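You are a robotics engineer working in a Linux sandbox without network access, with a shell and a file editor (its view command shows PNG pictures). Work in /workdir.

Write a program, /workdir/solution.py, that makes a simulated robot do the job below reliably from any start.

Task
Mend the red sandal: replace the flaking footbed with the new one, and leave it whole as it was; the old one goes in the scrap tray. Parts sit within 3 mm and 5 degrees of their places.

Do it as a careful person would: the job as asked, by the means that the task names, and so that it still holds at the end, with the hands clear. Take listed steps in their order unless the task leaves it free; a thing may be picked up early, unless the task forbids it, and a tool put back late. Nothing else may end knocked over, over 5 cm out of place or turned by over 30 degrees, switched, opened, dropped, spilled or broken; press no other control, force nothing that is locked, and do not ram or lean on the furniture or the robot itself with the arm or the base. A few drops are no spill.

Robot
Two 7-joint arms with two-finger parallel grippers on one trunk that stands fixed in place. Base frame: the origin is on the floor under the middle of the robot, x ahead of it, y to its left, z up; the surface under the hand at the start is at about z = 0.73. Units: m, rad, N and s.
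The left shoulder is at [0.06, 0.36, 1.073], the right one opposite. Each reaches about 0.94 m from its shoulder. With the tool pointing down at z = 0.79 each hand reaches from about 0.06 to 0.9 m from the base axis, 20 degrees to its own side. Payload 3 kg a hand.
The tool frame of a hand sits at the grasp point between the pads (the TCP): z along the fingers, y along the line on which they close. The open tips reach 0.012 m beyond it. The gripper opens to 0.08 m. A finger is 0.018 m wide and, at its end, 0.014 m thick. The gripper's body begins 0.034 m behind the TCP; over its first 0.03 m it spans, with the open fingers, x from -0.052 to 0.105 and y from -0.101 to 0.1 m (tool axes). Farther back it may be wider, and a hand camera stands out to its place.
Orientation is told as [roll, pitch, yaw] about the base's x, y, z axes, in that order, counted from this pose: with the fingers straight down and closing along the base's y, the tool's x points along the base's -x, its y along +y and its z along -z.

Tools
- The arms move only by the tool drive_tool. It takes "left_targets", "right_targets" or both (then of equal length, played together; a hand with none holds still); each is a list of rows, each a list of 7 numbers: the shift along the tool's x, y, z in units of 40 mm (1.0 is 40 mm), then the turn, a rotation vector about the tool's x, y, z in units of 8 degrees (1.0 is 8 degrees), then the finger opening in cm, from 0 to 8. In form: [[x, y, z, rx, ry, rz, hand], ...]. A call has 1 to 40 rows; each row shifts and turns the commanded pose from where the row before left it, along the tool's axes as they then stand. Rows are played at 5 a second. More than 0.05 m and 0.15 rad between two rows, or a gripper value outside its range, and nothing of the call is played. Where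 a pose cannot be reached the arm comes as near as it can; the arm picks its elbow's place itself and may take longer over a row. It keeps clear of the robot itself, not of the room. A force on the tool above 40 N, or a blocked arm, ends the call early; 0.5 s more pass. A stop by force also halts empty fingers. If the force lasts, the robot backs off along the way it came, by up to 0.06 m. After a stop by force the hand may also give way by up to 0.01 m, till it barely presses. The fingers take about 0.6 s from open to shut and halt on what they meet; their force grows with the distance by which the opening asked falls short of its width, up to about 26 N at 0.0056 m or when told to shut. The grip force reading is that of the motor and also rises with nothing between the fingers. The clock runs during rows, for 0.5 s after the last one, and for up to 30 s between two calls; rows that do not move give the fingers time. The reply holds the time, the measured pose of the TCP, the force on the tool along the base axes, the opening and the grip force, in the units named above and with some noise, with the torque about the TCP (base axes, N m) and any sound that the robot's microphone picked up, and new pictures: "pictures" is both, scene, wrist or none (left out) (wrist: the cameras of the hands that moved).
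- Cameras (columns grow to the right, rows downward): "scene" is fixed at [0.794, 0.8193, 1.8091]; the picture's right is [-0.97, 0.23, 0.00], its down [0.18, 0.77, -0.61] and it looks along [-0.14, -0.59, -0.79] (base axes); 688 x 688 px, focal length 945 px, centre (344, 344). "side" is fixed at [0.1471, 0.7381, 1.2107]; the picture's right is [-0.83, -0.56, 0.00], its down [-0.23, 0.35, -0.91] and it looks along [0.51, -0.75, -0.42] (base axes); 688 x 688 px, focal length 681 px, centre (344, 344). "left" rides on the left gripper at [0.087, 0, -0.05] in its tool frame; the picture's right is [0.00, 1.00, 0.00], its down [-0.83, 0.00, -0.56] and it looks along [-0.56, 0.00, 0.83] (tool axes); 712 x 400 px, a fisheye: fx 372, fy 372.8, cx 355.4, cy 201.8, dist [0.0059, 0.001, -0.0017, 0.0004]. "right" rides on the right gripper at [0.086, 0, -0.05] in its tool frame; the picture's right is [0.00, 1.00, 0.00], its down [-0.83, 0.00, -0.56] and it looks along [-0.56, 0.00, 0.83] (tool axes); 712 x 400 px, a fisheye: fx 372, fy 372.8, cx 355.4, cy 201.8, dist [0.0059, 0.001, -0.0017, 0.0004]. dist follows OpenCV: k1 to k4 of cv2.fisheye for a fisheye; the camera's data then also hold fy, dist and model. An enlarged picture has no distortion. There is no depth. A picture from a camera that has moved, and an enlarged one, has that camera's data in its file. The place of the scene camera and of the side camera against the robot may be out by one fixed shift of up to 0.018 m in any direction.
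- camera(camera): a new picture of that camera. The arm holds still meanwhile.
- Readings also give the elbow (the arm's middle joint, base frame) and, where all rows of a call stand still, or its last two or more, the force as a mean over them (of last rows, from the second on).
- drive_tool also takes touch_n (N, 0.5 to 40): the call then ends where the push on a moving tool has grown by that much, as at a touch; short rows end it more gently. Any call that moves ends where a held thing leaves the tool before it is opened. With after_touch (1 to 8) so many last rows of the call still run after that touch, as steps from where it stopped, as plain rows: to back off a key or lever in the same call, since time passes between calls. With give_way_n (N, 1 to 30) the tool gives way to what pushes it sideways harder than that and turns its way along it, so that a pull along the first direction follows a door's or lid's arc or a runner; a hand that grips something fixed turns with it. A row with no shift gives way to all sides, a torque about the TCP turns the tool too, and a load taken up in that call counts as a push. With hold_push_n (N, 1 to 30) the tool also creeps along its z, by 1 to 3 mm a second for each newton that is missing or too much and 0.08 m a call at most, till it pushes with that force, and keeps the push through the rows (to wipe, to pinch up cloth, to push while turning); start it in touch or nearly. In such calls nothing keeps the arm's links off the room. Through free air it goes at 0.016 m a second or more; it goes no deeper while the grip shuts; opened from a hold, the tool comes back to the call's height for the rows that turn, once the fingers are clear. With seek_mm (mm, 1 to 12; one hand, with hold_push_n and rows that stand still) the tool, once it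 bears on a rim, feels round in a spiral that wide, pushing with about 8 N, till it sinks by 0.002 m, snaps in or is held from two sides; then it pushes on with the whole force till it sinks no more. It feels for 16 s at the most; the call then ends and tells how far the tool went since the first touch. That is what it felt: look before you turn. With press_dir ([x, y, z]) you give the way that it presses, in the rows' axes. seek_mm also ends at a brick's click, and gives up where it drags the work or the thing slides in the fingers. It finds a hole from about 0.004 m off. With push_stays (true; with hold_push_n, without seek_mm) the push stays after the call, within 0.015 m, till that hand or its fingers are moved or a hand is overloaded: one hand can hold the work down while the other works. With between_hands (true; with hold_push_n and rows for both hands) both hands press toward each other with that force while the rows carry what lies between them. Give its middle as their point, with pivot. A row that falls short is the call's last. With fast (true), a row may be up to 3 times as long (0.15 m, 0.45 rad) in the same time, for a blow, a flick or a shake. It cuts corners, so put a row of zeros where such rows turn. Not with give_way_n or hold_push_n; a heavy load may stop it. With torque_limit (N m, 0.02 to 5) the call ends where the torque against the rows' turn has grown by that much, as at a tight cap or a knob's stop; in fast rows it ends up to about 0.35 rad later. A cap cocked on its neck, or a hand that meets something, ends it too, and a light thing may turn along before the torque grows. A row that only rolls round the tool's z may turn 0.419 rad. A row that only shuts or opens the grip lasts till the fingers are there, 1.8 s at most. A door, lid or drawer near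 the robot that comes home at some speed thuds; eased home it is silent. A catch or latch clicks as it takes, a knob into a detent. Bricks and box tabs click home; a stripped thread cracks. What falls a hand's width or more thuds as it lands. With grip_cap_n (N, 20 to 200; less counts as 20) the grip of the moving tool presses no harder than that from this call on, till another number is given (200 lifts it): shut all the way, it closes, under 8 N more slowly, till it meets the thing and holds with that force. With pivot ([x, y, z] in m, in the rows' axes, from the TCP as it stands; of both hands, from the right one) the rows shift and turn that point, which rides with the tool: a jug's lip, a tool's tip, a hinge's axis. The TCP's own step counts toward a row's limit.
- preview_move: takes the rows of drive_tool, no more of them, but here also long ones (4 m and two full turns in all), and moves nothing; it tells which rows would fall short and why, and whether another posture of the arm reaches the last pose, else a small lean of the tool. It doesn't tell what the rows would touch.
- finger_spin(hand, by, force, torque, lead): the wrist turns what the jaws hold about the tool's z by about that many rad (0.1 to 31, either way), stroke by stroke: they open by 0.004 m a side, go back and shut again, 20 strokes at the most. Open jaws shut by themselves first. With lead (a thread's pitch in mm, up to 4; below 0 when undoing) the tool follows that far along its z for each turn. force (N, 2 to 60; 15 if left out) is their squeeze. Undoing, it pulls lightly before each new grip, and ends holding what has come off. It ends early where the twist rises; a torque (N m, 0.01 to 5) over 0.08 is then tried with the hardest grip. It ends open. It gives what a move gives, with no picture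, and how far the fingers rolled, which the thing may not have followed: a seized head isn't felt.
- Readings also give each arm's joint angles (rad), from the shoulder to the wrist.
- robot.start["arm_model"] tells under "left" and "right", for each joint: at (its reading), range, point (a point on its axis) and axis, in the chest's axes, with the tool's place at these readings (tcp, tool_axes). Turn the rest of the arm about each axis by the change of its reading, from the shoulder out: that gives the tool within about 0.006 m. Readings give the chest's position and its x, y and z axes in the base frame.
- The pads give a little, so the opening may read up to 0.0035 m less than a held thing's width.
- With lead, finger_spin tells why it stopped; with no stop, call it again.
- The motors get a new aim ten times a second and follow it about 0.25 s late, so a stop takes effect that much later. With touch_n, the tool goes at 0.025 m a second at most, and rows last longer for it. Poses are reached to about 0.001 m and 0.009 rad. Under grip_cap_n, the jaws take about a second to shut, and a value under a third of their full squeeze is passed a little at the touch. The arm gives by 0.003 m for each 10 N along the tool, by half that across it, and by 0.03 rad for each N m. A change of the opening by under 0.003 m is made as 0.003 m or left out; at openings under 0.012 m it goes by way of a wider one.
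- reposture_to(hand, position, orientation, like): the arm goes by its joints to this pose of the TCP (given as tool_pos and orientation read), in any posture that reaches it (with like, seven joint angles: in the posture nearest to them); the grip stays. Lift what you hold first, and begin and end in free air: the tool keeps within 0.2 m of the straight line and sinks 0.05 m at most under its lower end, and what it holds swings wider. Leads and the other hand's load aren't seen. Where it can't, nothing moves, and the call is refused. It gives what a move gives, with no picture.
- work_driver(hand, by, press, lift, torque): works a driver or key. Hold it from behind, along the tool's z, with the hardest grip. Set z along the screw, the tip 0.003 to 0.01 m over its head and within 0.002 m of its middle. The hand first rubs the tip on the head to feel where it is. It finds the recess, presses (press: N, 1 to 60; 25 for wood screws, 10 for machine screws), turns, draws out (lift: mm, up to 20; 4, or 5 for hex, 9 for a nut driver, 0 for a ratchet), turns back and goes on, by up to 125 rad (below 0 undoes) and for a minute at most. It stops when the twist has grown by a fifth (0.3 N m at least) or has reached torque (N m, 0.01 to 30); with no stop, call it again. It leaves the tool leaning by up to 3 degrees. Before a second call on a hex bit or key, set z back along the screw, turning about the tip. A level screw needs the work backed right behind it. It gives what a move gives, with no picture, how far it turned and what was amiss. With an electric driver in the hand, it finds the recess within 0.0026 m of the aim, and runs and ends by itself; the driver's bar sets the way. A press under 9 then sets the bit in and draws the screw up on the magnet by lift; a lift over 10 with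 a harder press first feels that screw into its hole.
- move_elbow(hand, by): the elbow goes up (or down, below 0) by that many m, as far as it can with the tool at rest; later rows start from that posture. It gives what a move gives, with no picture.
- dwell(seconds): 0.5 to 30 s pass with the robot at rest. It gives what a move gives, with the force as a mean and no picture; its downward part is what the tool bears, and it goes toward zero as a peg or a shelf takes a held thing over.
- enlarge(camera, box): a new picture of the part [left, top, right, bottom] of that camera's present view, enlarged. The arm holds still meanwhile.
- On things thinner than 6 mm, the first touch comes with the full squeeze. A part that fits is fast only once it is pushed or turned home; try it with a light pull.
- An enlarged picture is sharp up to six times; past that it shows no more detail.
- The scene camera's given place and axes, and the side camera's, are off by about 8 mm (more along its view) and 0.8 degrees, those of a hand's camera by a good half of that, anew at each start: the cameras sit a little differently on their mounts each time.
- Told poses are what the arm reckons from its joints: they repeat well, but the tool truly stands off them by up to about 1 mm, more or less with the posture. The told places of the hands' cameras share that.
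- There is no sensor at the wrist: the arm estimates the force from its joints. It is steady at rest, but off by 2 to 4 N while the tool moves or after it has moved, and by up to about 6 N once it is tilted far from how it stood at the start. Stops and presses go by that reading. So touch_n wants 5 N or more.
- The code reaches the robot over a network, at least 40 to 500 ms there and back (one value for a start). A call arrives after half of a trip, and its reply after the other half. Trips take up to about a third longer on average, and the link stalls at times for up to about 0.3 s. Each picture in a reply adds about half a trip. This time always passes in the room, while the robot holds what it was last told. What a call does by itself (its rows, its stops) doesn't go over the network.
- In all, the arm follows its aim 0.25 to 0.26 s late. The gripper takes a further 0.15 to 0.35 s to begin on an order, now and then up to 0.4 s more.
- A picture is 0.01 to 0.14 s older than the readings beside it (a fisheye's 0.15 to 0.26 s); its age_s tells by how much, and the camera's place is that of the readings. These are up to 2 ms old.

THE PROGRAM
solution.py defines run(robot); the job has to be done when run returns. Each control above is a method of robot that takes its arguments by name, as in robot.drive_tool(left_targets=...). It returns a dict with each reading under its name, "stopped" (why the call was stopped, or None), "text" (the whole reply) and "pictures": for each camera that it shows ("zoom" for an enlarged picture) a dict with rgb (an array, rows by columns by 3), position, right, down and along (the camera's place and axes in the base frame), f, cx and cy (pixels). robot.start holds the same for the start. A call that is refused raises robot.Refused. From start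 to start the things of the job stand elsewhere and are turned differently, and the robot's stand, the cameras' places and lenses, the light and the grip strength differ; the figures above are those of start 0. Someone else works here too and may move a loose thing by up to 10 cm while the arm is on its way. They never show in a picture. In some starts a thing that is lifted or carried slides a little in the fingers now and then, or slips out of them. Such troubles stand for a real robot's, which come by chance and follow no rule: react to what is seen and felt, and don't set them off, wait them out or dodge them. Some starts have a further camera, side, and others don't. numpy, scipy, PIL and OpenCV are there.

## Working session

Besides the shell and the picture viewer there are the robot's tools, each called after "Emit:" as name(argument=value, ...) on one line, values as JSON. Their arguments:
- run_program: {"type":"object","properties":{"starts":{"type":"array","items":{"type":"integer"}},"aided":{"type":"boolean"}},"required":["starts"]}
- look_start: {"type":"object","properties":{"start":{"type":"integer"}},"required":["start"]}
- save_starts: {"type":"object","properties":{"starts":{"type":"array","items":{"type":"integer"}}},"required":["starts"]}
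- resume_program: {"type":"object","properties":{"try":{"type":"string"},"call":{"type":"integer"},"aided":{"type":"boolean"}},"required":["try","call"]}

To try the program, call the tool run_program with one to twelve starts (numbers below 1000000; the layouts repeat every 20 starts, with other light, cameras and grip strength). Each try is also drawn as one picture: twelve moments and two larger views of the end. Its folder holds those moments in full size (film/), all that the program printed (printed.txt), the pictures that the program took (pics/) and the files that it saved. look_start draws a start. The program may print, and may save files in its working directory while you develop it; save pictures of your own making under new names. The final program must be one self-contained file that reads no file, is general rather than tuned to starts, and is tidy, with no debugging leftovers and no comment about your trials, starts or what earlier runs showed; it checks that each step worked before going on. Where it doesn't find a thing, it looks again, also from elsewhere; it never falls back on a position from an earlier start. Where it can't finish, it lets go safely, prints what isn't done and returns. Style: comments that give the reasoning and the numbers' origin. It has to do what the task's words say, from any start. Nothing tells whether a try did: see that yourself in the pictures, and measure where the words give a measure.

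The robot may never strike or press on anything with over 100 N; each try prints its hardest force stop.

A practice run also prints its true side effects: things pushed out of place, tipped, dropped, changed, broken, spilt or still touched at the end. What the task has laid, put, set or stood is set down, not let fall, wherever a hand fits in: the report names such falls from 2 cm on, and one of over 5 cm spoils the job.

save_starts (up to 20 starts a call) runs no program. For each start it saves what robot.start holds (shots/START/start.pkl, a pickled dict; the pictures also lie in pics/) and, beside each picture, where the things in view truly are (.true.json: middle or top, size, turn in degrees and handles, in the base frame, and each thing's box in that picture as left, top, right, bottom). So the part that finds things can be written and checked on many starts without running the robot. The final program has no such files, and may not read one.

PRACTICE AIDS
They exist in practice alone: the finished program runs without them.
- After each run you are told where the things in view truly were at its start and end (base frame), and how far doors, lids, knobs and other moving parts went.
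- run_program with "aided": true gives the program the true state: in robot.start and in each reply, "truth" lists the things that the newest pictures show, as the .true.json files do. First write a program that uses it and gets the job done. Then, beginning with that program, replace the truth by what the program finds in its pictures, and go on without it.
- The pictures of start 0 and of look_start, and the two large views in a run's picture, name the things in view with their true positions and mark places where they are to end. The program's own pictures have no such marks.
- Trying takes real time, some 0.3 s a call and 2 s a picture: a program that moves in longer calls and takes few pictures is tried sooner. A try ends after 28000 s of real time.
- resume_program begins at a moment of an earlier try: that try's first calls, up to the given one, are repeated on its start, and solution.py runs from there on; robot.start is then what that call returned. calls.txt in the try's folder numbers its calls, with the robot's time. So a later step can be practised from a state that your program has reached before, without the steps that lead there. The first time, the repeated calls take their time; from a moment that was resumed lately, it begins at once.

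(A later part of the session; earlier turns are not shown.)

```bash
cd /workdir && sed -n 1,470p solution.py
```

```text
"""Mend the red sandal: change its footbed and throw the old one in the scrap tray.

The sandal is a stack on the four posts of its sole: the footbed, with the heel pad plugged
through it, then the toe strap and the ankle strap, and four caps that snap on. The stack is
taken down onto the table and built up again on the new footbed. For the work the sandal is
slid round so that each hand has one side of it, and afterwards it is slid back.

Only the hands' cameras are used, since they come close and move with the tool. Each thing has a
mesh: colours tell roughly where it is, and fitting its edges to the pictures tells that to about
half a millimetre, on the table as well as in the fingers. Each step checks its outcome by finger
gap, force, sound or picture and raises a Setback if it is amiss; the thing is then sought again,
stood up if need be, and the step is repeated.
"""
from contextlib import suppress
from itertools import islice

import cv2
import numpy as np
from scipy.ndimage import gaussian_filter1d
from scipy.spatial import Delaunay, cKDTree
from scipy.spatial.transform import Rotation

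MM = 1e-3
DEG = np.pi / 180
UP = np.array([0.0, 0.0, 1.0])
TABLE_HEIGHT = 0.73


# ---------------------------------------------------------------------------------------------
# Poses: 4 x 4 matrices, metres
# ---------------------------------------------------------------------------------------------

def shift(x=0.0, y=0.0, z=0.0):
    T = np.eye(4)
    T[:3, 3] = x, y, z
    return T


def turn(x=0.0, y=0.0, z=0.0):
    """Turn by a rotation vector."""
    T = np.eye(4)
    T[:3, :3] = Rotation.from_rotvec([x, y, z]).as_matrix()
    return T


def step(d):
    """Three shifts and a rotation vector as a pose."""
    return shift(*d[:3]) @ turn(*d[3:6])


def inv(T):
    return np.linalg.inv(T)


def apply(T, points):
    return np.asarray(points) @ T[:3, :3].T + T[:3, 3]


def unit(v):
    return v / np.maximum(np.linalg.norm(v, axis=-1, keepdims=True), 1e-12)


def wrap(angle, middle=0.0):
    return (angle - middle + np.pi) % (2 * np.pi) - np.pi + middle


def heading(T):
    """The yaw, taken from the y axis, which stays level when a part topples."""
    return np.arctan2(-T[0, 1], T[1, 1])


def tipping(T):
    """How far a pose is tipped about its y axis."""
    return np.arctan2(-T[2, 0], T[2, 2])


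def station(T):
    """x, y and yaw of something that stands on the table."""
    return np.array([*T[:2, 3], heading(T)])


def lean(T):
    """Angle between a pose's z axis and the vertical."""
    return np.arccos(np.clip(T[2, 2], -1, 1))


def distance(A, B):
    return np.linalg.norm(A[:3, 3] - B[:3, 3])


def angle(A, B):
    return Rotation.from_matrix(A[:3, :3].T @ B[:3, :3]).magnitude()


# ---------------------------------------------------------------------------------------------
# Meshes. A solid is (vertices in mm, triangles, a colour for each triangle).
# ---------------------------------------------------------------------------------------------

# Paints. BLANK faces take up room and hide things, but their edges are not looked for.
ANY, RED, CREAM, BROWN, BLUE, BRASS, GREY, DARK, WHITE, TABLE, BLANK = range(11)


def loft(rings, colours, closed=False, ends=None):
    """Skin over cross-sections (sections x points x 3). The colours broadcast over
    (section, point); ends that do not join up are capped with fans."""
    rings = np.asarray(rings, float)
    n, m = rings.shape[:2]
    i, j = np.meshgrid(np.arange(n if closed else n - 1), np.arange(m), indexing='ij')
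    a, b = i * m + j, i * m + (j + 1) % m
    c, d = (i + 1) % n * m + (j + 1) % m, (i + 1) % n * m + j
    faces = np.concatenate([np.stack([a, b, c], -1), np.stack([a, c, d], -1)]).reshape(-1, 3)
    colours = np.broadcast_to(colours, i.shape)
    paint = np.tile(colours.ravel(), 2)
    vertices = rings.reshape(-1, 3)
    if not closed:
        k, last = np.arange(m), (n - 1) * m
        vertices = np.vstack([vertices, rings[0].mean(0), rings[-1].mean(0)])
        faces = np.vstack([faces, np.c_[(k + 1) % m, k, np.full(m, n * m)],
                           np.c_[last + k, last + (k + 1) % m, np.full(m, n * m + 1)]])
        paint = np.r_[paint, np.repeat(ends or colours[[0, -1], 0], m)]
    return vertices, faces, paint


def circle(x, y, radius, n=20):
    a = np.arange(n) * 2 * np.pi / n
    return np.c_[x + radius * np.cos(a), y + radius * np.sin(a)]


def level(outline, z):
    return np.c_[outline, np.full(len(outline), z)]


def lathe(profile, colour, n=24):
    """Round solid from (radius, height) pairs."""
    return loft([level(circle(0, 0, r, n), z) for r, z in profile], colour)


def block(x, y, z, colour):
    outline = [(x[0], y[0]), (x[1], y[0]), (x[1], y[1]), (x[0], y[1])]
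    return loft([level(outline, z[0]), level(outline, z[1])], colour)


def plate(outline, holes, z, top, side):
    """Flat solid with holes between two heights; all outlines run anticlockwise."""
    loops = [np.asarray(outline, float)] + [hole[::-1] for hole in holes]
    points = np.vstack(loops)
    n = len(points)
    triangles = Delaunay(points).simplices
    contours = [loop.astype(np.float32) for loop in loops]
    inside = [sum(cv2.pointPolygonTest(c, tuple(middle), False) > 0 for c in contours) == 1
              for middle in points[triangles].mean(1)]
    triangles = triangles[inside]
    first = np.cumsum([0] + [len(loop) for loop in loops])
    a = np.arange(n)
    b = np.concatenate([np.roll(a[lo:hi], -1) for lo, hi in zip(first, first[1:])])
    faces = np.vstack([triangles + n, triangles[:, ::-1], np.c_[a, b, b + n], np.c_[a, b + n, a + n]])
    paint = np.r_[np.full(2 * len(triangles), top), np.full(2 * n, side)]
    return np.vstack([level(points, z[0]), level(points, z[1])]), faces, paint


def moved(solid, x=0.0, y=0.0, z=0.0):
    return (solid[0] + [x, y, z],) + solid[1:]


def mirrored(solid):
    return (solid[0] * [1, -1, 1],) + solid[1:]


class Mesh:
    """Solids joined into one rigid shape, with points along its edges (for fitting it to
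    pictures) and over its skin (for the search by colour and for clearance)."""

    def __init__(self, solids, spacing, creases=False):
        self.solids = solids
        vertices, faces, count = [], [], 0
        for v, f, _ in solids:
            outward = np.linalg.det(v[f]).sum() > 0
            vertices.append(v * MM)
            faces.append((f if outward else f[:, ::-1]) + count)
            count += len(v)
        self.vertices, self.faces = np.vstack(vertices), np.vstack(faces)
        self.paint = np.concatenate([solid[2] for solid in solids])
        corners = self.vertices[self.faces]
        cross = np.cross(corners[:, 1] - corners[:, 0], corners[:, 2] - corners[:, 0])
        self.normals, self.middles = unit(cross), corners.mean(1)
        self.centre = (self.vertices.min(0) + self.vertices.max(0)) / 2
        self.radius = np.linalg.norm(self.vertices - self.centre, axis=1).max()
        self._sample_edges(spacing * MM, creases)
        self._sample_skin(corners, np.linalg.norm(cross, axis=1))
        points = np.vstack([self.vertices, self.points, self.skin])
        self.cloud = points[np.unique(np.round(points / (3 * MM)), axis=0, return_index=True)[1]]

    def toppled(self, pitch, yaw=0.0):
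        """The pose in which it rests on z = 0 with its centre over the origin, tipped by an
        angle about its y axis, or about a level axis that is turned from that one by a yaw."""
        T = turn(z=yaw) @ turn(y=pitch) @ turn(z=-yaw)
        return shift(*-apply(T, self.centre)[:2], -apply(T, self.vertices)[:, 2].min()) @ T

    def _sample_edges(self, spacing, creases):
        ends = np.sort(self.faces[:, [[0, 1], [1, 2], [2, 0]]].reshape(-1, 2), axis=1)
        order = np.lexsort(ends.T)
        twin = np.flatnonzero((ends[order[1:]] == ends[order[:-1]]).all(1))
        ends, sides = ends[order[twin]], np.c_[order[twin], order[twin + 1]] // 3
        bend = (self.normals[sides[:, 0]] * self.normals[sides[:, 1]]).sum(1)
        painted = (self.paint[sides[:, 0]] != self.paint[sides[:, 1]]) | (creases & (bend < np.cos(35 * DEG)))
        keep = (painted | (bend < np.cos(2 * DEG))) & (self.paint[sides] != BLANK).all(1)
        ends, sides, painted = ends[keep], sides[keep], painted[keep]
        along = self.vertices[ends[:, 1]] - self.vertices[ends[:, 0]]
        length = np.linalg.norm(along, axis=1)
        count = np.ceil(length / spacing + 1e-9).astype(int)
        edge = np.repeat(np.arange(len(ends)), count)
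        part = np.concatenate([(np.arange(k) + 0.5) / k for k in count])
        self.points = self.vertices[ends[edge, 0]] + part[:, None] * along[edge]
        self.tangents, self.sides = unit(along)[edge], sides[edge]
        self.lengths, self.painted = (length / count)[edge], painted[edge]

    def _sample_skin(self, corners, areas, n=1500):
        random = np.random.default_rng(0)
        self.skin_faces = random.choice(len(areas), n, p=areas / areas.sum())
        self.skin = np.einsum('nk,nkj->nj', random.dirichlet([1, 1, 1], n), corners[self.skin_faces])


def hidden(points, triangles):
    """Which points, in a camera's frame, lie more than 0.7 mm behind one of the triangles."""
    a, b, c = triangles[:, 0], triangles[:, 1], triangles[:, 2]
    normal = np.cross(b - a, c - a)
    offset = (normal * a).sum(1)
    facing = offset < 0
    a, b, c, normal, offset = (v[facing] for v in (a, b, c, normal, offset))
    rays = unit(points)
    within = np.ones((len(points), len(a)), bool)
    for p, q in ((a, b), (b, c), (c, a)):
        within &= rays @ np.cross(p, q).T <= 0
    i, j = np.nonzero(within)
    depth = offset[j] / np.minimum((rays[i] * normal[j]).sum(1), -1e-20)
    covered = np.zeros(len(points), bool)
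    covered[i[depth < np.linalg.norm(points[i], axis=1) - 0.7 * MM]] = True
    return covered


def roofed(points, shapes):
    """Which points have one of the (mesh, pose) pairs over them, as seen from far above."""
    sky = inv(shift(*points.mean(0) + 5 * UP))
    return hidden(apply(sky, points), np.concatenate([apply(sky @ T, mesh.vertices)[mesh.faces] for mesh, T in shapes]))


# ---------------------------------------------------------------------------------------------
# The things of the job. All sizes are in mm and were measured in the hand cameras' pictures.
# Each thing's origin is the middle of its underside; x points to the toe.
# ---------------------------------------------------------------------------------------------

POSTS = [(55, 58), (55, -58), (-60, 49), (-60, -49)]
SOLE_TOP, FOOTBED_TOP, TAB_TOP = 19, 24, 27
OUTLINE = np.array([pair.split(',') for pair in """
    122.5,7.1 120.9,12.4 117.3,18.2 111.3,24.6 103.2,31.6 96,36.5 88.3,40.6 80.5,43.1
    72.5,44.4 68.8,46.6 67.1,49.2 65.7,51.7 65.2,59.8 63.9,63.4 61.7,65.6 59.4,67.4 54.4,68.5
    49.3,66.8 45.9,63.5 44.5,59.6 44.3,52.4 43.6,49.3 42,46.3 39.2,44.1 1.3,30.7 -16.7,25.7
    -26.2,23.8 -36.9,24.1 -42.4,25.3 -46.1,27.1 -48.1,30.1 -49.5,33.2 -49.4,49.5 -50.9,54.3
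    -53.7,57.2 -57.1,59.1 -60.4,59.4 -64.2,58.7 -67.1,56.5 -69.5,53.6 -70.4,49.9 -70.8,41.4
    -72.4,38.5 -74.7,35.7 -79.5,34.1 -92.2,34.3 -99,33 -106.3,29.8 -112.9,24.3 -117.2,18.8
    -120.2,12.8 -122.3,4.9 -122.5,-2.4 -121.6,-8.5 -119.5,-14.5 -116.5,-19.9 -112.1,-25.2
    -106.1,-30 -98.8,-33.1 -91.6,-34.3 -79.5,-34.1 -75.2,-35.6 -73,-37.9 -71,-40.9 -70.4,-50
    -69.6,-53.6 -66.7,-56.9 -63.8,-58.8 -60.8,-59.4 -57.8,-59.2 -54.9,-58 -52.5,-56.3
    -50.9,-54 -49.6,-50.9 -49.5,-39.5 -48.2,-35.3 -46.1,-32.9 -43.3,-30.8 -40,-30.3
    -36.4,-30.1 -25,-31.9 38.2,-45.6 41.1,-47.4 43.3,-50.5 44.3,-53.5 44.6,-60.2 46.5,-64.5
    50.4,-67.4 55.3,-68.6 60.6,-66.9 62.7,-64.9 64.5,-62.6 65.5,-59 65.5,-48.7 67.8,-43.8
    71.4,-41.3 80.5,-38.3 87.7,-34.8 94.8,-30.1 102.9,-23.1 110.6,-15.3 117.7,-6.3 121.4,0.8
    """.split()], float)


def subdivided(outline, longest):
    return np.vstack([np.linspace(a, b, int(np.linalg.norm(b - a) // longest) + 1, endpoint=False)
                      for a, b in zip(outline, np.roll(outline, -1, axis=0))])


def sole_solids():
    """The footbed's outline with a scalloped waist, on a thin dark outsole, with four posts."""
    x, y = subdivided(OUTLINE, 6).T
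    waist = np.where((x > -45) & (x < 40), 20.8 + (x + 10) ** 2 / 75, np.inf)
    outline = np.c_[x, np.clip(y, -waist, waist)]
    post = lathe([(2.8, 0), (2.8, 12), (1.5, 15)], BRASS, n=12)
    return ([plate(outline, [], (4, SOLE_TOP), BROWN, RED), block((-105, 90), (-19, 19), (0, 4), BLANK)]
            + [moved(post, *place, SOLE_TOP) for place in POSTS])


def footbed_solids(paint):
    holes = [circle(x, y, 3.5, 12) for x, y in POSTS] + [circle(-90, 0, 8.9)]
    vertices, faces, paints = plate(subdivided(OUTLINE, 9), holes, (0.2, 4.9), paint, ANY)
    toe = (vertices[faces, 0].mean(1) > 66) & (paints == paint)
    return [(vertices, faces, np.where(toe, RED, paints))]


def tab_solids(x, y, root, back, front):
    """A strap's two flat tabs, each with a hole for a post at (x, +-y)."""
    a = np.linspace(0.15, np.pi - 0.15, 11)
    end = np.c_[x + 10.5 * np.cos(a), y + 10.5 * np.sin(a)]
    outline = subdivided(np.vstack([[(back, root), (front, root)], end]), 8)
    tab = plate(outline, [circle(x, y, 3.55, 12)], (0, 3), RED, RED)
    return [tab, mirrored(tab)]


def toe_strap_solids():
    """An arch that widens towards its top, with a pale stripe down the middle."""
    u = np.linspace(0, np.pi, 29)
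    u -= 0.175 * np.sin(4 * u)
    y, z = 45 * np.sign(np.cos(u)) * abs(np.cos(u)) ** 0.66, 40.7 * abs(np.sin(u)) ** 0.85
    along = unit(np.gradient(np.c_[y, z], axis=0))
    inner = np.c_[y - 2.2 * along[:, 1], np.maximum(z + 2.2 * along[:, 0], 0)]
    half = 14.6 + 4.4 * z / 40.7
    rings = [np.c_[k * half, y, z] for k in (-1, -0.34, 0.34, 1)] + [np.c_[k * half, inner] for k in (1, -1)]
    return [loft(np.stack(rings, 1), [RED, WHITE, RED, RED, DARK, RED])] + tab_solids(0, 58, 44, -14.8, 14.8)


def band_solid(path, z, closed=False):
    """Upright leather, 1.9 mm thick and lined inside, along an anticlockwise path."""
    along = unit(np.roll(path, -1, axis=0) - np.roll(path, 1, axis=0) if closed else np.gradient(path, axis=0))
    inner = path - 1.9 * along[:, ::-1] * [1, -1]
    rings = [level(path, z[0]), level(path, z[1]), level(inner, z[1]), level(inner, z[0])]
    return loft(np.stack(rings, 1), [RED, RED, DARK, RED], closed)


def ankle_strap_solids():
    """A heel cup, two uprights and an oval ring with a buckle."""
    ring = band_solid(circle(0, 0, 1, 36) * [41.2, 31.2] + [1, 0], (52, 64), closed=True)
    heel = circle(0, 0, 1, 36)[9:28] * [37.6, 33.1] + [-3.9, 0]
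    cup = band_solid(np.vstack([[(32, 30.9), (2, 33)], heel, [(2, -33), (32, -30.9)]]), (0, 23.7))
    upright = loft([level([(x, y), (x + 14, y), (x + 14, y - 1.9), (x, y - 1.9)], z)
                    for x, y, z in [(-3.4, 32.9, 23.7), (-5.4, 32, 52)]], [RED, RED, DARK, RED], ends=(BLANK, BLANK))
    buckle = block((7, 26), (-36, -30), (49, 65), BLANK)
    return [ring, cup, upright, mirrored(upright), buckle] + tab_solids(18, 49, 31, 2.6, 33.1)


def tray_solids():
    """A shallow pan with a rolled rim. Its foot is rounded and in shadow, so it shows no edge."""
    def rim(inset, z):
        corner = circle(135, 78.5, 14 - inset, 16)[:5]
        return level(np.vstack([corner, corner[::-1] * [-1, 1], -corner, corner[::-1] * [1, -1]]), z)
    rings = [rim(9, 0), rim(1.5, 25), rim(0, 27), rim(1.5, 29), rim(4, 29), rim(11, 4)]
    return [loft(rings, [[BLANK]] + [[GREY]] * 4, ends=(GREY, GREY))]


def finger_solids():
    """One finger in the tool frame, its pad's face at y = 0: a dark pad on a white shank."""
    corner = circle(4, 6.6, 4.8, 16)[:5]
    half = np.vstack([[(8.8, -6.2)], corner])
    profile = np.vstack([half, half[::-1] * [-1, 1]])
    n = len(profile)
    tip = loft([np.insert(profile, 1, y, axis=1) for y in (0, 9.3, 14.1)],
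               [[DARK] * n, [WHITE] * (n - 1) + [BLANK]], ends=(DARK, WHITE))
    shank = loft([level([(-9, a), (9, a), (9, b), (-9, b)], z) for a, b, z in [(8.3, 16, -6.3), (20, 36, -34)]], BLANK)
    return [tip, shank]


# Points that fill the wooden stand, 150 by 38 by 16, under the middle of the new footbed.
STAND = np.mgrid[-78:79:4, -22:23:4, -16:1:8].reshape(3, -1).T * MM
TRAY_RIM = np.array([147, 90, 25]) * MM
CAP_PROFILE = [(0.3, 8), (3, 8), (3, 0), (6.8, 0), (6.8, 8), (6.6, 10.1), (3.6, 11.7), (0.5, 12.1)]
PAD_PROFILE = [(8, 0), (8, 5), (17.7, 5), (17.9, 13.6), (10, 14.6), (1, 15)]

FINGER = Mesh(finger_solids(), 1.0)


# ---------------------------------------------------------------------------------------------
# Pictures
# ---------------------------------------------------------------------------------------------

# A hand's camera in the tool frame as described (x right, y down, z along the view).
MOUNT = shift(0.0865, 0, -0.05) @ turn(z=90 * DEG) @ turn(x=-34.24 * DEG)
# How much white counts for a paint at an edge: gloss bleaches leather and brass, and the old
# footbed has white flakes.
BLEACHED = {RED: 0.5, BRASS: 0.3, BROWN: 1.0}


def ramp(value, low, high):
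    return np.clip((value - low) / (high - low), 0, 1)


def pick_up(image, uv, outside=None):
    """Values of an image at a 2-D array of pixel places."""
    uv = uv.astype(np.float32)
    border = cv2.BORDER_REPLICATE if outside is None else cv2.BORDER_CONSTANT
    return cv2.remap(image, uv[..., 0], uv[..., 1], cv2.INTER_LINEAR, borderMode=border,
                     borderValue=outside or 0)


class Camera:
    """What is learnt about one camera: how it really sits on its mount, and its colour cast."""

    def __init__(self):
        self.mount = MOUNT
        self.tint = None

    def learn_tint(self, views):
        """Most of the table's middle is bare, so the table's hue is the commonest one there."""
        middle = np.mgrid[0.42:0.74:0.003, -0.45:0.45:0.003, TABLE_HEIGHT:1].transpose(1, 2, 3, 0)[:, :, 0]
        hues = np.vstack([pick_up(view.hues()[..., :2], view.project(middle))[view.shows(view.project(middle))]
                          for view in views])
        count, a, b = np.histogram2d(*hues.T, 70, [[-0.7, 0.1], [-0.6, 0.2]])
        i, j = np.unravel_index(cv2.GaussianBlur(count, (0, 0), 2).argmax(), count.shape)
        self.tint = np.float32([a[i:i + 2].mean(), b[j:j + 2].mean()])


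class View:
    """One picture of a hand's camera, with the place and the opening of that hand.

    The camera is placed from the tool's reading, since moves are made in that frame and the
    picture's own place stands off it by a millimetre or two; its axes are told more finely."""

    def __init__(self, picture, camera, tool_place, gap):
        self.lens, self.camera, self.gap = picture, camera, gap
        self.rgb = picture['rgb'].astype(np.float32)
        axes = np.c_[picture['right'], picture['down'], picture['along']] @ MOUNT[:3, :3].T
        self.tool = shift(*tool_place) @ turn(*Rotation.from_matrix(axes).as_rotvec())
        self._colours = None

    @property
    def pose(self):
        return self.tool @ self.camera.mount

    def pixels(self, points):
        """Pixel places of points in the camera's frame."""
        lens = self.lens
        x, y, z = points[..., 0], points[..., 1], points[..., 2]
        if lens.get('model') == 'fisheye':
            radius = np.maximum(np.hypot(x, y), 1e-9)
            theta = np.arctan2(radius, z)
            scale = theta * np.polyval(list(lens['dist'])[::-1] + [1], theta ** 2) / radius
        else:
            scale = 1 / np.maximum(z, 1e-6)
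        return np.stack([lens['cx'] + lens['f'] * x * scale,
                         lens['cy'] + lens.get('fy', lens['f']) * y * scale], -1)

    def project(self, points):
        return self.pixels(apply(inv(self.pose), points))

    def shows(self, uv, margin=3):
        size = np.array(self.rgb.shape[1::-1])
        return ((uv > margin) & (uv < size - 1 - margin)).all(-1)

    def unblocked(self):
        """An image that is 0 where the hand's own fingers are in the way and 1 elsewhere."""
        mask = np.ones(self.rgb.shape[:2], np.float32)
        for T in fingers(self.gap):
            for vertices, _, _ in FINGER.solids:
                uv = self.project(apply(self.tool @ T, vertices * MM))
                cv2.fillConvexPoly(mask, cv2.convexHull(uv.clip(-5000, 5000).astype(np.int32)), 0)
        return cv2.erode(mask, np.ones((7, 7)))

    def hues(self):
        """Redness and blueness as log ratios to green, and the logs of the brightest and dimmest channel."""
        log = np.log(cv2.GaussianBlur(self.rgb, (0, 0), 0.8) + 8)
        return np.dstack([log[..., 0] - log[..., 1], log[..., 2] - log[..., 1], log.max(-1), log.min(-1)])

    def colour(self, paint):
        """How well each pixel suits a paint, from 0 to 1; ANY is whatever is not table.
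        Hues are counted from the table's, which takes out the light and the camera's cast."""
        if self._colours is None:
            a, b, light, dim = self.hues().transpose(2, 0, 1)
            a, b = a - self.camera.tint[0], b - self.camera.tint[1]
            burnt = ramp(dim, np.log(215), np.log(245))
            thing = np.maximum.reduce([ramp(a, 0.10, 0.20), ramp(b, 0.20, 0.35), ramp(-b, 0.25, 0.45), burnt])
            pale = thing * ramp(a, 0.75, 0.5) * ramp(a, -0.15, 0) * ramp(b, -0.55, -0.35)
            white = pale * ramp(light, np.log(110), np.log(170))
            self._colours = {
                ANY: thing,
                TABLE: (1 - thing) * ramp(light, np.log(26), np.log(36)),
                RED: ramp(a, 0.35, 0.7) * ramp(b, -0.25, -0.05),
                CREAM: white,
                BROWN: ramp(a, 0.15, 0.3) * ramp(a, 1.0, 0.7) * ramp(b, 0.05, -0.1),
                BLUE: ramp(b, 0.25, 0.45) * ramp(a, 0.1, -0.1),
```

```bash
cd /workdir && sed -n 471,960p solution.py
```

```text
                BRASS: ramp(-b, 0.3, 0.6) * ramp(a, 1.2, 0.9),
                GREY: pale * ramp(b, -0.02, 0.08),
                DARK: ramp(light, np.log(150), np.log(100)),
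                WHITE: ramp(light, np.log(70), np.log(120)) * ramp(a, 0.75, 0.5)}
        return self._colours[paint].astype(np.float32)


# ---------------------------------------------------------------------------------------------
# Fitting a mesh to the edges in pictures
# ---------------------------------------------------------------------------------------------

class Probes:
    """Short lines across the visible outlines and paint borders of a mesh in one view,
    and the picture's edges along each of them: their offsets (m) and strengths (0 to 1)."""

    def __init__(self, view, mesh, seen, covers, most=600):
        """seen is the mesh's pose in the camera's frame; covers are triangles in front of it."""
        eye = inv(seen)[:3, 3]
        front = ((eye - mesh.middles) * mesh.normals).sum(1)[mesh.sides] > 0
        index = np.flatnonzero((front[:, 0] != front[:, 1]) | (front[:, 0] & mesh.painted))
        index = index[view.shows(view.pixels(apply(seen, mesh.points[index])))]
        index = index[::len(index) // (2 * most) + 1]
        own = apply(seen, mesh.vertices)[mesh.faces]
        index = index[~hidden(apply(seen, mesh.points[index]), np.concatenate([own, covers]))]
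        face = np.where(front[index, 0], mesh.sides[index, 0], mesh.sides[index, 1])
        self.view, self.index, self.points = view, index, mesh.points[index]
        self.paint, self.outline = mesh.paint[face], ~front[index].all(1)
        self.uv = view.pixels(apply(seen, self.points))
        along = view.pixels(apply(seen, self.points + 0.1 * MM * mesh.tangents[index])) - self.uv
        self.along = unit(along)
        self.metres = np.linalg.norm(self.points - eye, axis=1) / view.lens['f']
        self.weight = mesh.lengths[index] * np.minimum(np.linalg.norm(along, axis=1) * self.metres / (0.1 * MM), 1)
        across = self.along[:, ::-1] * [1, -1]
        inward = view.pixels(apply(seen, self.points + 0.02 * (mesh.middles[face] - self.points))) - self.uv
        self.across = across * np.where((across * inward).sum(1) > 0, -1, 1)[:, None]

    def offsets(self, seen):
        """How far another pose moves each point across its line."""
        return ((self.view.pixels(apply(seen, self.points)) - self.uv) * self.across).sum(1) * self.metres

    def read(self, reach, keep=8):
        """An edge is strong if it has contrast (4 grey levels a pixel is half strength, several
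        times the grain) and if the paint that belongs there lies just inside it but not outside."""
        if len(self.uv) == 0:
            return np.zeros((0, keep)), np.zeros((0, keep))
        half = int(np.clip(reach / np.median(self.metres), 5, 70)) + 3
        line = self.uv[:, None] + np.arange(-half, half + 1)[:, None] * self.across[:, None]
        profile = sum(pick_up(self.view.rgb, line + k * self.along[:, None]) for k in (-1.5, 0, 1.5)) / 3
        slope = np.linalg.norm(gaussian_filter1d(profile, 0.9, axis=1, order=1, mode='nearest'), axis=2)
        before, here, after = slope[:, :-2], slope[:, 1:-1], slope[:, 2:]
        place = np.arange(1 - half, half) + 0.5 * (before - after) / np.minimum(before - 2 * here + after, -1e-6)
        suits = np.zeros_like(here)
        for paint in np.unique(self.paint):
            rows = self.paint == paint
            painted = np.maximum(pick_up(self.view.colour(paint), line[rows]),
                                 BLEACHED.get(paint, 0) * pick_up(self.view.colour(CREAM), line[rows]))
            inside, outside = (np.roll(painted, k, axis=1)[:, 1:-1] for k in (2, -2))
            suits[rows] = (0.3 + 0.7 * inside) * (1 - 0.6 * outside * self.outline[rows, None])
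        strength = (here > before) * (here >= after) * here ** 2 / (here ** 2 + 16) * suits
        best = np.argsort(-strength, axis=1)[:, :keep]
        return (np.take_along_axis(place, best, 1) * self.metres[:, None], np.take_along_axis(strength, best, 1))


def align(sightings, spread, rounds=3, guesses=1500):
    """Find the parameters that lay meshes on their edges in pictures.

    A sighting is (view, mesh, seen, covers), where seen(parameters) is the mesh's pose in the
    camera's frame. spread is how far each parameter may be from zero (one standard deviation).
    Returns the parameters and the support: the share of the outline that lies on an edge."""
    spread = np.asarray(spread, float)
    n = len(spread)
    x, support = np.zeros(n), 0.0
    random = np.random.default_rng(0)
    for count in range(rounds):
        probes = [Probes(view, mesh, seen(x * spread), covers) for view, mesh, seen, covers in sightings]
        if sum(len(p.uv) for p in probes) < 12:
            return x * spread, 0.0
        slopes = np.vstack([np.stack([p.offsets(s[2]((x + 0.01 * e) * spread)) / 0.01 for e in np.eye(n)], 1)
                            for p, s in zip(probes, sightings)])
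        swing = np.sqrt((slopes ** 2).sum(1).mean()) * 0.35 ** count
        places, strengths = map(np.vstack, zip(*[p.read(2.5 * swing + MM) for p in probes]))
        weight = np.concatenate([p.weight for p in probes])
        # Edges are good to 0.7 pixel, the meshes to 0.25 mm.
        blur = np.hypot(0.7 * np.concatenate([p.metres for p in probes]), 0.25 * MM)

        def matches(d, width, rows=slice(None)):
            miss = places[rows, :, None] - (slopes[rows] @ d.T)[:, None]
            return strengths[rows, :, None] * np.exp(-0.5 * (miss / width[rows, None, None]) ** 2)

        # Random tries first, so that a stitch or a shadow nearby does not catch the outline.
        d, width = np.zeros(n), swing
        few = slice(None, None, len(weight) // 250 + 1)
        for scatter in (1.0, 0.4, 0.15) if count == 0 else ():
            tries = d + scatter * random.normal(size=(guesses, n)) * (np.arange(guesses) > 0)[:, None]
            width = 0.3 * scatter * swing
            score = weight[few] @ matches(tries, np.hypot(blur, width), few).max(1) / weight[few].sum()
            d = tries[np.argmax(score - 0.002 * (tries ** 2).sum(1))]
        # Then least squares on soft matches that tighten; 4 mm of outline count as one reading.
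        for width in min(width, 0.5 * swing) * np.r_[0.7 ** np.arange(6), 0, 0, 0]:
            wide = np.hypot(blur, width)
            share = matches(d[None], 1.5 * wide)[..., 0]
            total = share.sum(1)
            trust = weight / (4 * MM) * total / (total + 0.2) / wide ** 2
            aim = (share * places).sum(1) / np.maximum(total, 1e-9)
            d = np.linalg.solve((slopes.T * trust) @ slopes + np.eye(n), slopes.T @ (trust * aim) - x)
        x = x + d
        support = weight @ matches(d[None], 1.5 * blur).max(1)[:, 0] / weight.sum()
    return x * spread, support


def fingers(gap):
    """The two fingers' poses in the tool frame."""
    return [shift(y=gap / 2), shift(y=-gap / 2) @ turn(z=np.pi)]


def triangles_in(view, shapes):
    """The triangles of the hand's own fingers and of (mesh, pose) pairs, in the camera's frame."""
    shapes = list(shapes) + [(FINGER, view.tool @ T) for T in fingers(view.gap)]
    return np.concatenate([apply(inv(view.pose) @ T, mesh.vertices)[mesh.faces] for mesh, T in shapes])


def fit(mesh, pose, views, spread, frame=None, others=()):
    """Correct a pose by the pictures. The spread (three shifts, three turns) counts in the given
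    frame, by default in the base's axes about the mesh's origin. Returns the pose and its support."""
    frame = shift(*pose[:3, 3]) if frame is None else frame
    local = inv(frame) @ pose

    def sighting(view):
        into = inv(view.pose) @ frame
        return view, mesh, lambda d: into @ step(d) @ local, triangles_in(view, others)

    d, support = align([sighting(view) for view in views], spread)
    return frame @ step(d) @ local, support


def fit_tightest(mesh, pose, views, spreads, frame=None, others=()):
    """Fit with ever wider spreads. More freedom always gains a little support, up to a tenth,
    so a wider fit is believed only if the tighter one has less than 85 % of its support."""
    best = pose, 0.0
    for spread in spreads:
        wider = fit(mesh, pose, views, spread, frame, others)
        best = wider if best[1] < 0.85 * wider[1] else best
    return best


def explained(mesh, pose, views, others):
    """The length of edge that a round mesh near a pose accounts for, less the tenth that chance
    gives. Views disagree by up to a millimetre, more than an edge is wide, so each is fitted alone."""
    total = 0.0
    for view in views:
        found, support = fit(mesh, pose, [view], [2 * MM] * 3 + [0] * 3, others=others)
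        total += (support - 0.1) * Probes(view, mesh, inv(view.pose) @ found, triangles_in(view, others)).weight.sum()
    return total


def calibrate(views, mesh=None, pose=None):
    """Find how the cameras sit on their mounts (up to 8 mm and a degree off). The fingers pin
    down the camera's place; a mesh seen from several sides adds its axes, and gets its own pose."""
    cameras = list({id(view.camera): view.camera for view in views}.values())
    rough = [4 * MM] * 3 + [0.5 * DEG] * 3
    fine = [1 * MM] * 3 + [0.5 * DEG] * 3
    spread = (rough if mesh is None else fine) * len(cameras) + [1.5 * MM] * 3 + [0.1 * DEG] * 2 + [1 * DEG]
    sightings = []
    for view in views:
        k = 6 * cameras.index(view.camera)

        def eye(d, k=k, mount=view.camera.mount):
            # Turning about the tool's point leaves the fingers where they are in the picture.
            return inv(step(d[k:k + 6]) @ mount)

        for T in fingers(view.gap):
            sightings.append((view, FINGER, lambda d, eye=eye, T=T: eye(d) @ T, np.zeros((0, 3, 3))))
        if mesh is not None:
            sightings.append((view, mesh, lambda d, eye=eye, T=inv(view.tool) @ pose: eye(d) @ T @ step(d[-6:]),
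                              triangles_in(view, [])))
    d, _ = align(sightings, spread, rounds=4)
    for k, camera in enumerate(cameras):
        camera.mount = step(d[6 * k:6 * k + 6]) @ camera.mount
    return None if mesh is None else pose @ step(d[-6:])


def candidates(mesh, views, rest, yaws, places, most):
    """The poses, out of all yaws of a resting pose at all places, whose colours suit the pictures
    best: the skin that faces up shows its paint, no skin shows table, and beside it is table or
    at least another colour. Each view that shows a point votes for or against it."""
    skin = apply(rest, mesh.skin)
    paints = mesh.paint[mesh.skin_faces]
    bare = ~roofed(skin, [(mesh, rest)]) & (paints != BLANK)
    top, paints = skin[bare][:60], paints[bare][:60]
    gap = np.clip(mesh.radius / 8, 3 * MM, 12 * MM)
    beside = (skin[:300, None, :2] + circle(0, 0, 1.3 * gap, 6)).reshape(-1, 2)
    beside = beside[cKDTree(skin[:, :2]).query(beside)[0] > gap]
    beside = level(beside[::len(beside) // 40 + 1], skin[:, 2].min())
    points = np.vstack([top, skin[:30], beside])
    paints = np.r_[paints, np.full(30, ANY), np.resize([ANY, np.bincount(paints).argmax()], len(beside))]
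    weights = np.r_[np.full(len(top), 0.6 / len(top)), np.full(30, 0.4 / 30), np.full(len(beside), -0.7 / len(beside))]
    scores = np.zeros((len(yaws), len(places)))
    for view in views:
        into, mask = inv(view.pose), view.unblocked()
        votes = {paint: cv2.GaussianBlur((view.colour(paint) - 0.5) * mask, (0, 0), 1.5) for paint in np.unique(paints)}
        shown = np.flatnonzero(view.shows(view.project(places), margin=-0.15 * mask.shape[1]))
        for first in range(0, len(shown), 5000):
            some = shown[first:first + 5000]
            origins = apply(into, places[some]).astype(np.float32)
            for i, yaw in enumerate(yaws):
                offsets = (points @ (into @ turn(z=yaw))[:3, :3].T).astype(np.float32)
                uv = view.pixels(offsets[:, None] + origins)
                for paint, image in votes.items():
                    scores[i, some] += weights[paints == paint] @ pick_up(image, uv[paints == paint], outside=0)
    found = []
    for _ in range(most):
        i, j = np.unravel_index(scores.argmax(), scores.shape)
        found.append((scores[i, j], shift(*places[j]) @ turn(z=yaws[i]) @ rest))
        near = np.linalg.norm(places - places[j], axis=1) < 0.3 * mesh.radius + 5 * MM
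        scores[np.ix_(abs(wrap(yaws - yaws[i])) < 25 * DEG, near)] = -np.inf
    return found


# ---------------------------------------------------------------------------------------------
# The hands
# ---------------------------------------------------------------------------------------------

DOWN = turn(y=np.pi)
FINGERTIP = 12 * MM
# All joints but the third, which rolls the upper arm.
BUT_ROLL = np.arange(7) != 2


class Setback(Exception):
    """A step did not go as planned."""


class Cramped(Setback):
    """No hand fits where it would have to go."""


class Stuck(Setback):
    """A cap holds on harder than the fingers can pull."""


def pointing(yaw, tilt=0.0):
    """The tool's axes with the fingers down. At yaw 0 they close along y and the camera is on
    the robot's side; a positive tilt leans the hand over towards its camera."""
    return turn(z=yaw) @ turn(y=-tilt) @ DOWN


def aimed(point, yaw, elevation, reach):
    """The tool pose from which its camera looks down at a point."""
    axes = pointing(yaw, np.arcsin(MOUNT[2, 2]) - elevation)
    return shift(*point) @ axes @ shift(*-apply(MOUNT, [0, 0, reach]))


def raised(T, height):
    return shift(z=height) @ T


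def hand_boxes(opening):
    """The room that a hand takes up, as (low corner, high corner) in the tool frame, from the
    gripper's description and from pictures of it. All but the fingers get 4 mm to spare."""
    g = opening / MM / 2
    finger = np.array([[(-9, g, -6), (9, g + 14, 12)],
                       [(-9, g + 8, -20), (9, g + 26, -6)],
                       [(-10, g + 14, -34), (10, g + 36, -20)]])
    body = [(-20, -101, -110), (20, 101, -34)]
    side_box = [(-52, -16, -82), (-20, 16, -46)]
    camera = [(20, -13, -100), (109, 13, -49)]
    wrist = [(-55, -55, -300), (55, 55, -105)]
    rest = np.array([body, side_box, camera, wrist]) + [[-4], [4]]
    return np.concatenate([finger, np.sort(finger * [1, -1, 1], axis=1), rest]) * MM


def corners(boxes):
    return np.concatenate([boxes[:, np.array(k), [0, 1, 2]] for k in np.ndindex(2, 2, 2)])


def clearance(boxes, pose, points):
    """The least distance between boxes at a pose and a cloud of points."""
    local = apply(inv(pose), points)
    near = ((local > boxes.min((0, 1)) - 0.05) & (local < boxes.max((0, 1)) + 0.05)).all(1)
    local = local[near, None]
    outside = np.maximum(np.maximum(boxes[:, 0] - local, local - boxes[:, 1]), 0)
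    return np.sqrt((outside ** 2).sum(2).min(initial=0.05 ** 2))


class Arm:
    """The chain of seven joints, as the robot describes it, in the chest's frame."""

    def __init__(self, model):
        self.at, self.axes, self.points = (np.array(model[key]) for key in ('at', 'axis', 'point'))
        self.limits = np.transpose(model['range'])
        self.tool = shift(*model['tcp']) @ turn(*Rotation.from_matrix(np.transpose(model['tool_axes'])).as_rotvec())

    def chain(self, joints):
        """The tool's pose, and each joint's axis and a point on it; the fourth is the elbow."""
        T, axes, points = np.eye(4), [], []
        for turned, axis, point in zip(joints - self.at, self.axes, self.points):
            axes.append(T[:3, :3] @ axis)
            points.append(apply(T, point))
            T = T @ shift(*point) @ turn(*axis * turned) @ shift(*-point)
        return T @ self.tool, np.array(axes), np.array(points)

    def is_bound(self, joints, margin):
        """Whether a joint is near a stop, or the forearm has rolled by more than 100 degrees: the
        wrist is then turning over, and comes to its stops on most straight ways."""
        return np.min([joints - self.limits[0], self.limits[1] - joints]) < margin or abs(joints[4]) > 100 * DEG

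    def solve(self, joints, goal, free=1):
        """The least change of the free joints that takes the tool to a pose nearby.
        With all of them free, that is also how the arm itself follows a row."""
        for _ in range(3):
            T, axes, points = self.chain(joints)
            miss = np.r_[(goal - T)[:3, 3], Rotation.from_matrix(goal[:3, :3] @ T[:3, :3].T).as_rotvec()]
            slopes = np.c_[np.cross(axes, T[:3, 3] - points), axes].T * free
            joints = joints + np.linalg.pinv(slopes, 0.01) @ miss
        return joints


class Hand:
    """One arm with its gripper and camera. Both hands share the latest readings."""

    def __init__(self, robot, readings, name):
        self.robot, self.readings, self.name = robot, readings, name
        self.side = 1 if name == 'left' else -1
        self.arm, self.camera = Arm(robot.start['arm_model'][name]), Camera()
        self.chest = self.pose @ inv(self.arm.chain(self.joints)[0])
        self.opening = 80 * MM
        # The wrist turns about 155 degrees either way from this yaw.
        self.easy_yaw = -self.side * 60 * DEG
        # The part in the fingers, and its pose in the tool frame.
        self.load, self.hold = None, None
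        self.sounds = ''

    @property
    def pose(self):
        axes = Rotation.from_euler('xyz', self.readings[self.name + '_orientation'])
        return shift(*self.readings[self.name + '_tool_pos']) @ turn(*axes.as_rotvec()) @ DOWN

    @property
    def joints(self):
        return np.array(self.readings[self.name + '_joint angles'])

    @property
    def gap(self):
        return self.readings[self.name + '_finger_gap']

    @property
    def bearing(self):
        """The upward force on the tool."""
        return self.readings[self.name + '_ft_force'][2]

    @property
    def shell(self):
        """Points along the edges of the room that the hand takes up, as an obstacle for the other."""
        edges = [np.linspace(*corners(box[None]).reshape(2, 4, 3), 8) for box in hand_boxes(self.opening)]
        return apply(self.pose, np.reshape(edges, (-1, 3)))

    def note(self, reply):
        self.readings.update(reply)
        self.sounds += ''.join(line for line in reply['text'].splitlines() if line.startswith('heard'))

    def angles(self, T):
        """Roll, pitch and yaw, the yaw counted within the wrist's range."""
        roll, pitch, yaw = Rotation.from_matrix((T @ DOWN)[:3, :3]).as_euler('xyz')
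        return np.array([roll, pitch, wrap(yaw, self.easy_yaw)])

    def path(self, A, B, stride=45 * MM):
        """Poses on the straight way from A to B, within a row's limits of each other."""
        a, b = self.angles(A), self.angles(B)
        n = int(max(distance(A, B) / stride, abs(b - a).sum() / 0.14)) + 1
        return [shift(*(A + k * (B - A))[:3, 3]) @ turn(*Rotation.from_euler('xyz', a + k * (b - a)).as_rotvec()) @ DOWN
                for k in np.arange(1, n + 1) / n]

    def rows(self, poses):
        steps = [inv(A) @ B for A, B in zip([self.pose] + poses, poses)]
        return [[*(T[:3, 3] / (40 * MM)).tolist(),
                 *(Rotation.from_matrix(T[:3, :3]).as_rotvec() / (8 * DEG)).tolist(),
                 float(self.opening * 100)] for T in steps]

    def drive(self, poses, **options):
        """Go through the poses and come to rest. Returns whether something stopped the hand."""
        rows = self.rows(poses + poses[-1:])
        for first in range(0, len(rows), 40):
            self.note(self.robot.drive_tool(**{self.name + '_targets': rows[first:first + 40]}, **options))
            if self.readings['stopped']:
                return True
        return False

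    def elbow_out(self, joints):
        """How far the elbow stands out beyond the shoulder, towards where a wall may be."""
        points = self.arm.chain(joints)[2]
        return self.side * (points[3, 1] - points[0, 1])

    def until_elbow_strays(self, poses):
        """How many of the poses the arm passes till its upper arm has rolled too far: with the
        elbow 15 mm out, or past 0.7 rad, from where it gets hard to bring back."""
        joints = self.joints
        most = max(0.7, abs(joints[2]) + 0.15)
        for count, T in enumerate(poses, 1):
            joints = self.arm.solve(joints, inv(self.chest) @ T)
            if abs(joints[2]) > (0.2 if self.elbow_out(joints) > 15 * MM else most):
                break
        return count

    def follow(self, poses):
        """Drive through free air. The arm lands within a few mm, so more than 10 mm is a miss."""
        while poses:
            count = self.until_elbow_strays(poses)
            goal = poses[count - 1]
            if self.drive(poses[:count]):
                raise Setback(f'the {self.name} hand was stopped ({self.readings["stopped"]})')
            if distance(self.pose, goal) > 10 * MM or angle(self.pose, goal) > 4 * DEG:
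                raise Setback(f'the {self.name} hand fell short')
            poses = poses[count:]
            if poses:
                self.swing_elbow()
                poses = self.path(self.pose, poses[0]) + poses[1:]

    def move(self, *goals, stride=45 * MM):
        """Go straight from goal to goal. The arm lags 0.25 s, so it waits two rows at a corner."""
        poses = []
        for A, B in zip((self.pose,) + goals, goals):
            if distance(A, B) + angle(A, B) > 1e-6:
                poses += poses[-1:] * 2 + self.path(A, B, stride)
        self.follow(poses or [self.pose])

    def settle(self, goal, within):
        """Take out what the joints' friction leaves over from a move; turns count at 80 mm."""
        for _ in range(3):
            if max(distance(self.pose, goal), 0.08 * angle(self.pose, goal)) > within:
                self.move(goal)

    def creep(self, goal, slow=6 * MM):
        """Go on to a pose unless something is touched; returns whether something was. A stop
        comes 0.25 s late, so the last stretch goes in rows of 1.5 mm."""
        share = 1 - min(slow / max(distance(self.pose, goal), 1e-9), 1)
        near = goal.copy()
        near[:3, 3] = (self.pose + share * (goal - self.pose))[:3, 3]
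        return self.drive(self.path(self.pose, near, 4 * MM) + self.path(near, goal, 1.5 * MM), touch_n=7)

    def press(self, force, depth, until=None):
        """Push straight down in steps of 1.2 mm (4 N at the most, as the arm gives) until the
        force has grown by that much or a sound is heard. Returns how far the force has grown."""
        idle = self.bearing
        for _ in range(round(depth / (1.2 * MM))):
            stopped = self.drive([raised(self.pose, -1.2 * MM)])
            if stopped or self.bearing - idle >= force or (until and until in self.sounds):
                break
        return self.bearing - idle

    def set_fingers(self, opening):
        self.opening = opening
        self.note(self.robot.drive_tool(**{self.name + '_targets': self.rows([self.pose])}))

    def reposture(self, pose, like):
        """Go by the joints to a pose, in the posture nearest to the given one."""
        self.note(self.robot.reposture_to(hand=self.name, position=pose[:3, 3].tolist(),
                                          orientation=wrap(self.angles(pose)).tolist(), like=like.tolist()))

    def swing_elbow(self, roll=0.0):
        """Set the upper arm's roll, the third joint, with the tool at rest. At 0 the elbow is at
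        its highest, at 0.5 rad some 6 cm further out. The arm goes by its joints; in stages of
        about 0.3 rad that keeps the tool within 4 mm of its place."""
        pose, like = self.pose, self.joints
        with suppress(self.robot.Refused):
            for stage in np.linspace(like[2], roll, int(abs(roll - like[2]) / 0.03) + 2):
                like = self.arm.solve(np.r_[like[:2], stage, like[3:]], inv(self.chest) @ pose, free=BUT_ROLL)
                if self.arm.is_bound(like, 0.1):
                    break
                if abs(like - self.joints).max() > (0.15 if stage == roll else 0.28):
                    self.reposture(pose, like)

    def unwind(self):
        """Get an arm that is bound out of it by its joints: the elbow opens by 0.5 rad, which
        lifts the hand some 0.2 m, and from there the arm takes its first posture."""
        if self.arm.is_bound(self.joints, 0.05):
            for like in (self.joints - 0.5 * np.eye(7)[3], self.arm.at):
                with suppress(self.robot.Refused):
                    self.reposture(self.chest @ self.arm.chain(like)[0], like)

    def is_handy(self, pose):
        """Whether the arm has an easy posture for a pose. Close to the body the elbow folds up and
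        moves out, and a hand that leans towards the shoulder bends the wrist backwards."""
        joints = self.arm.at * BUT_ROLL
        for T in self.path(self.chest @ self.arm.tool, pose, 0.1):
            joints = self.arm.solve(joints, inv(self.chest) @ T, free=BUT_ROLL)
        return not self.arm.is_bound(joints, 0.15) and self.elbow_out(joints) < 30 * MM and joints[5] > -0.1

    def can_reach(self, poses):
        """Whether the arm gets through the poses, in this order, from where it is."""
        if not all(self.is_handy(T) for T in poses):
```

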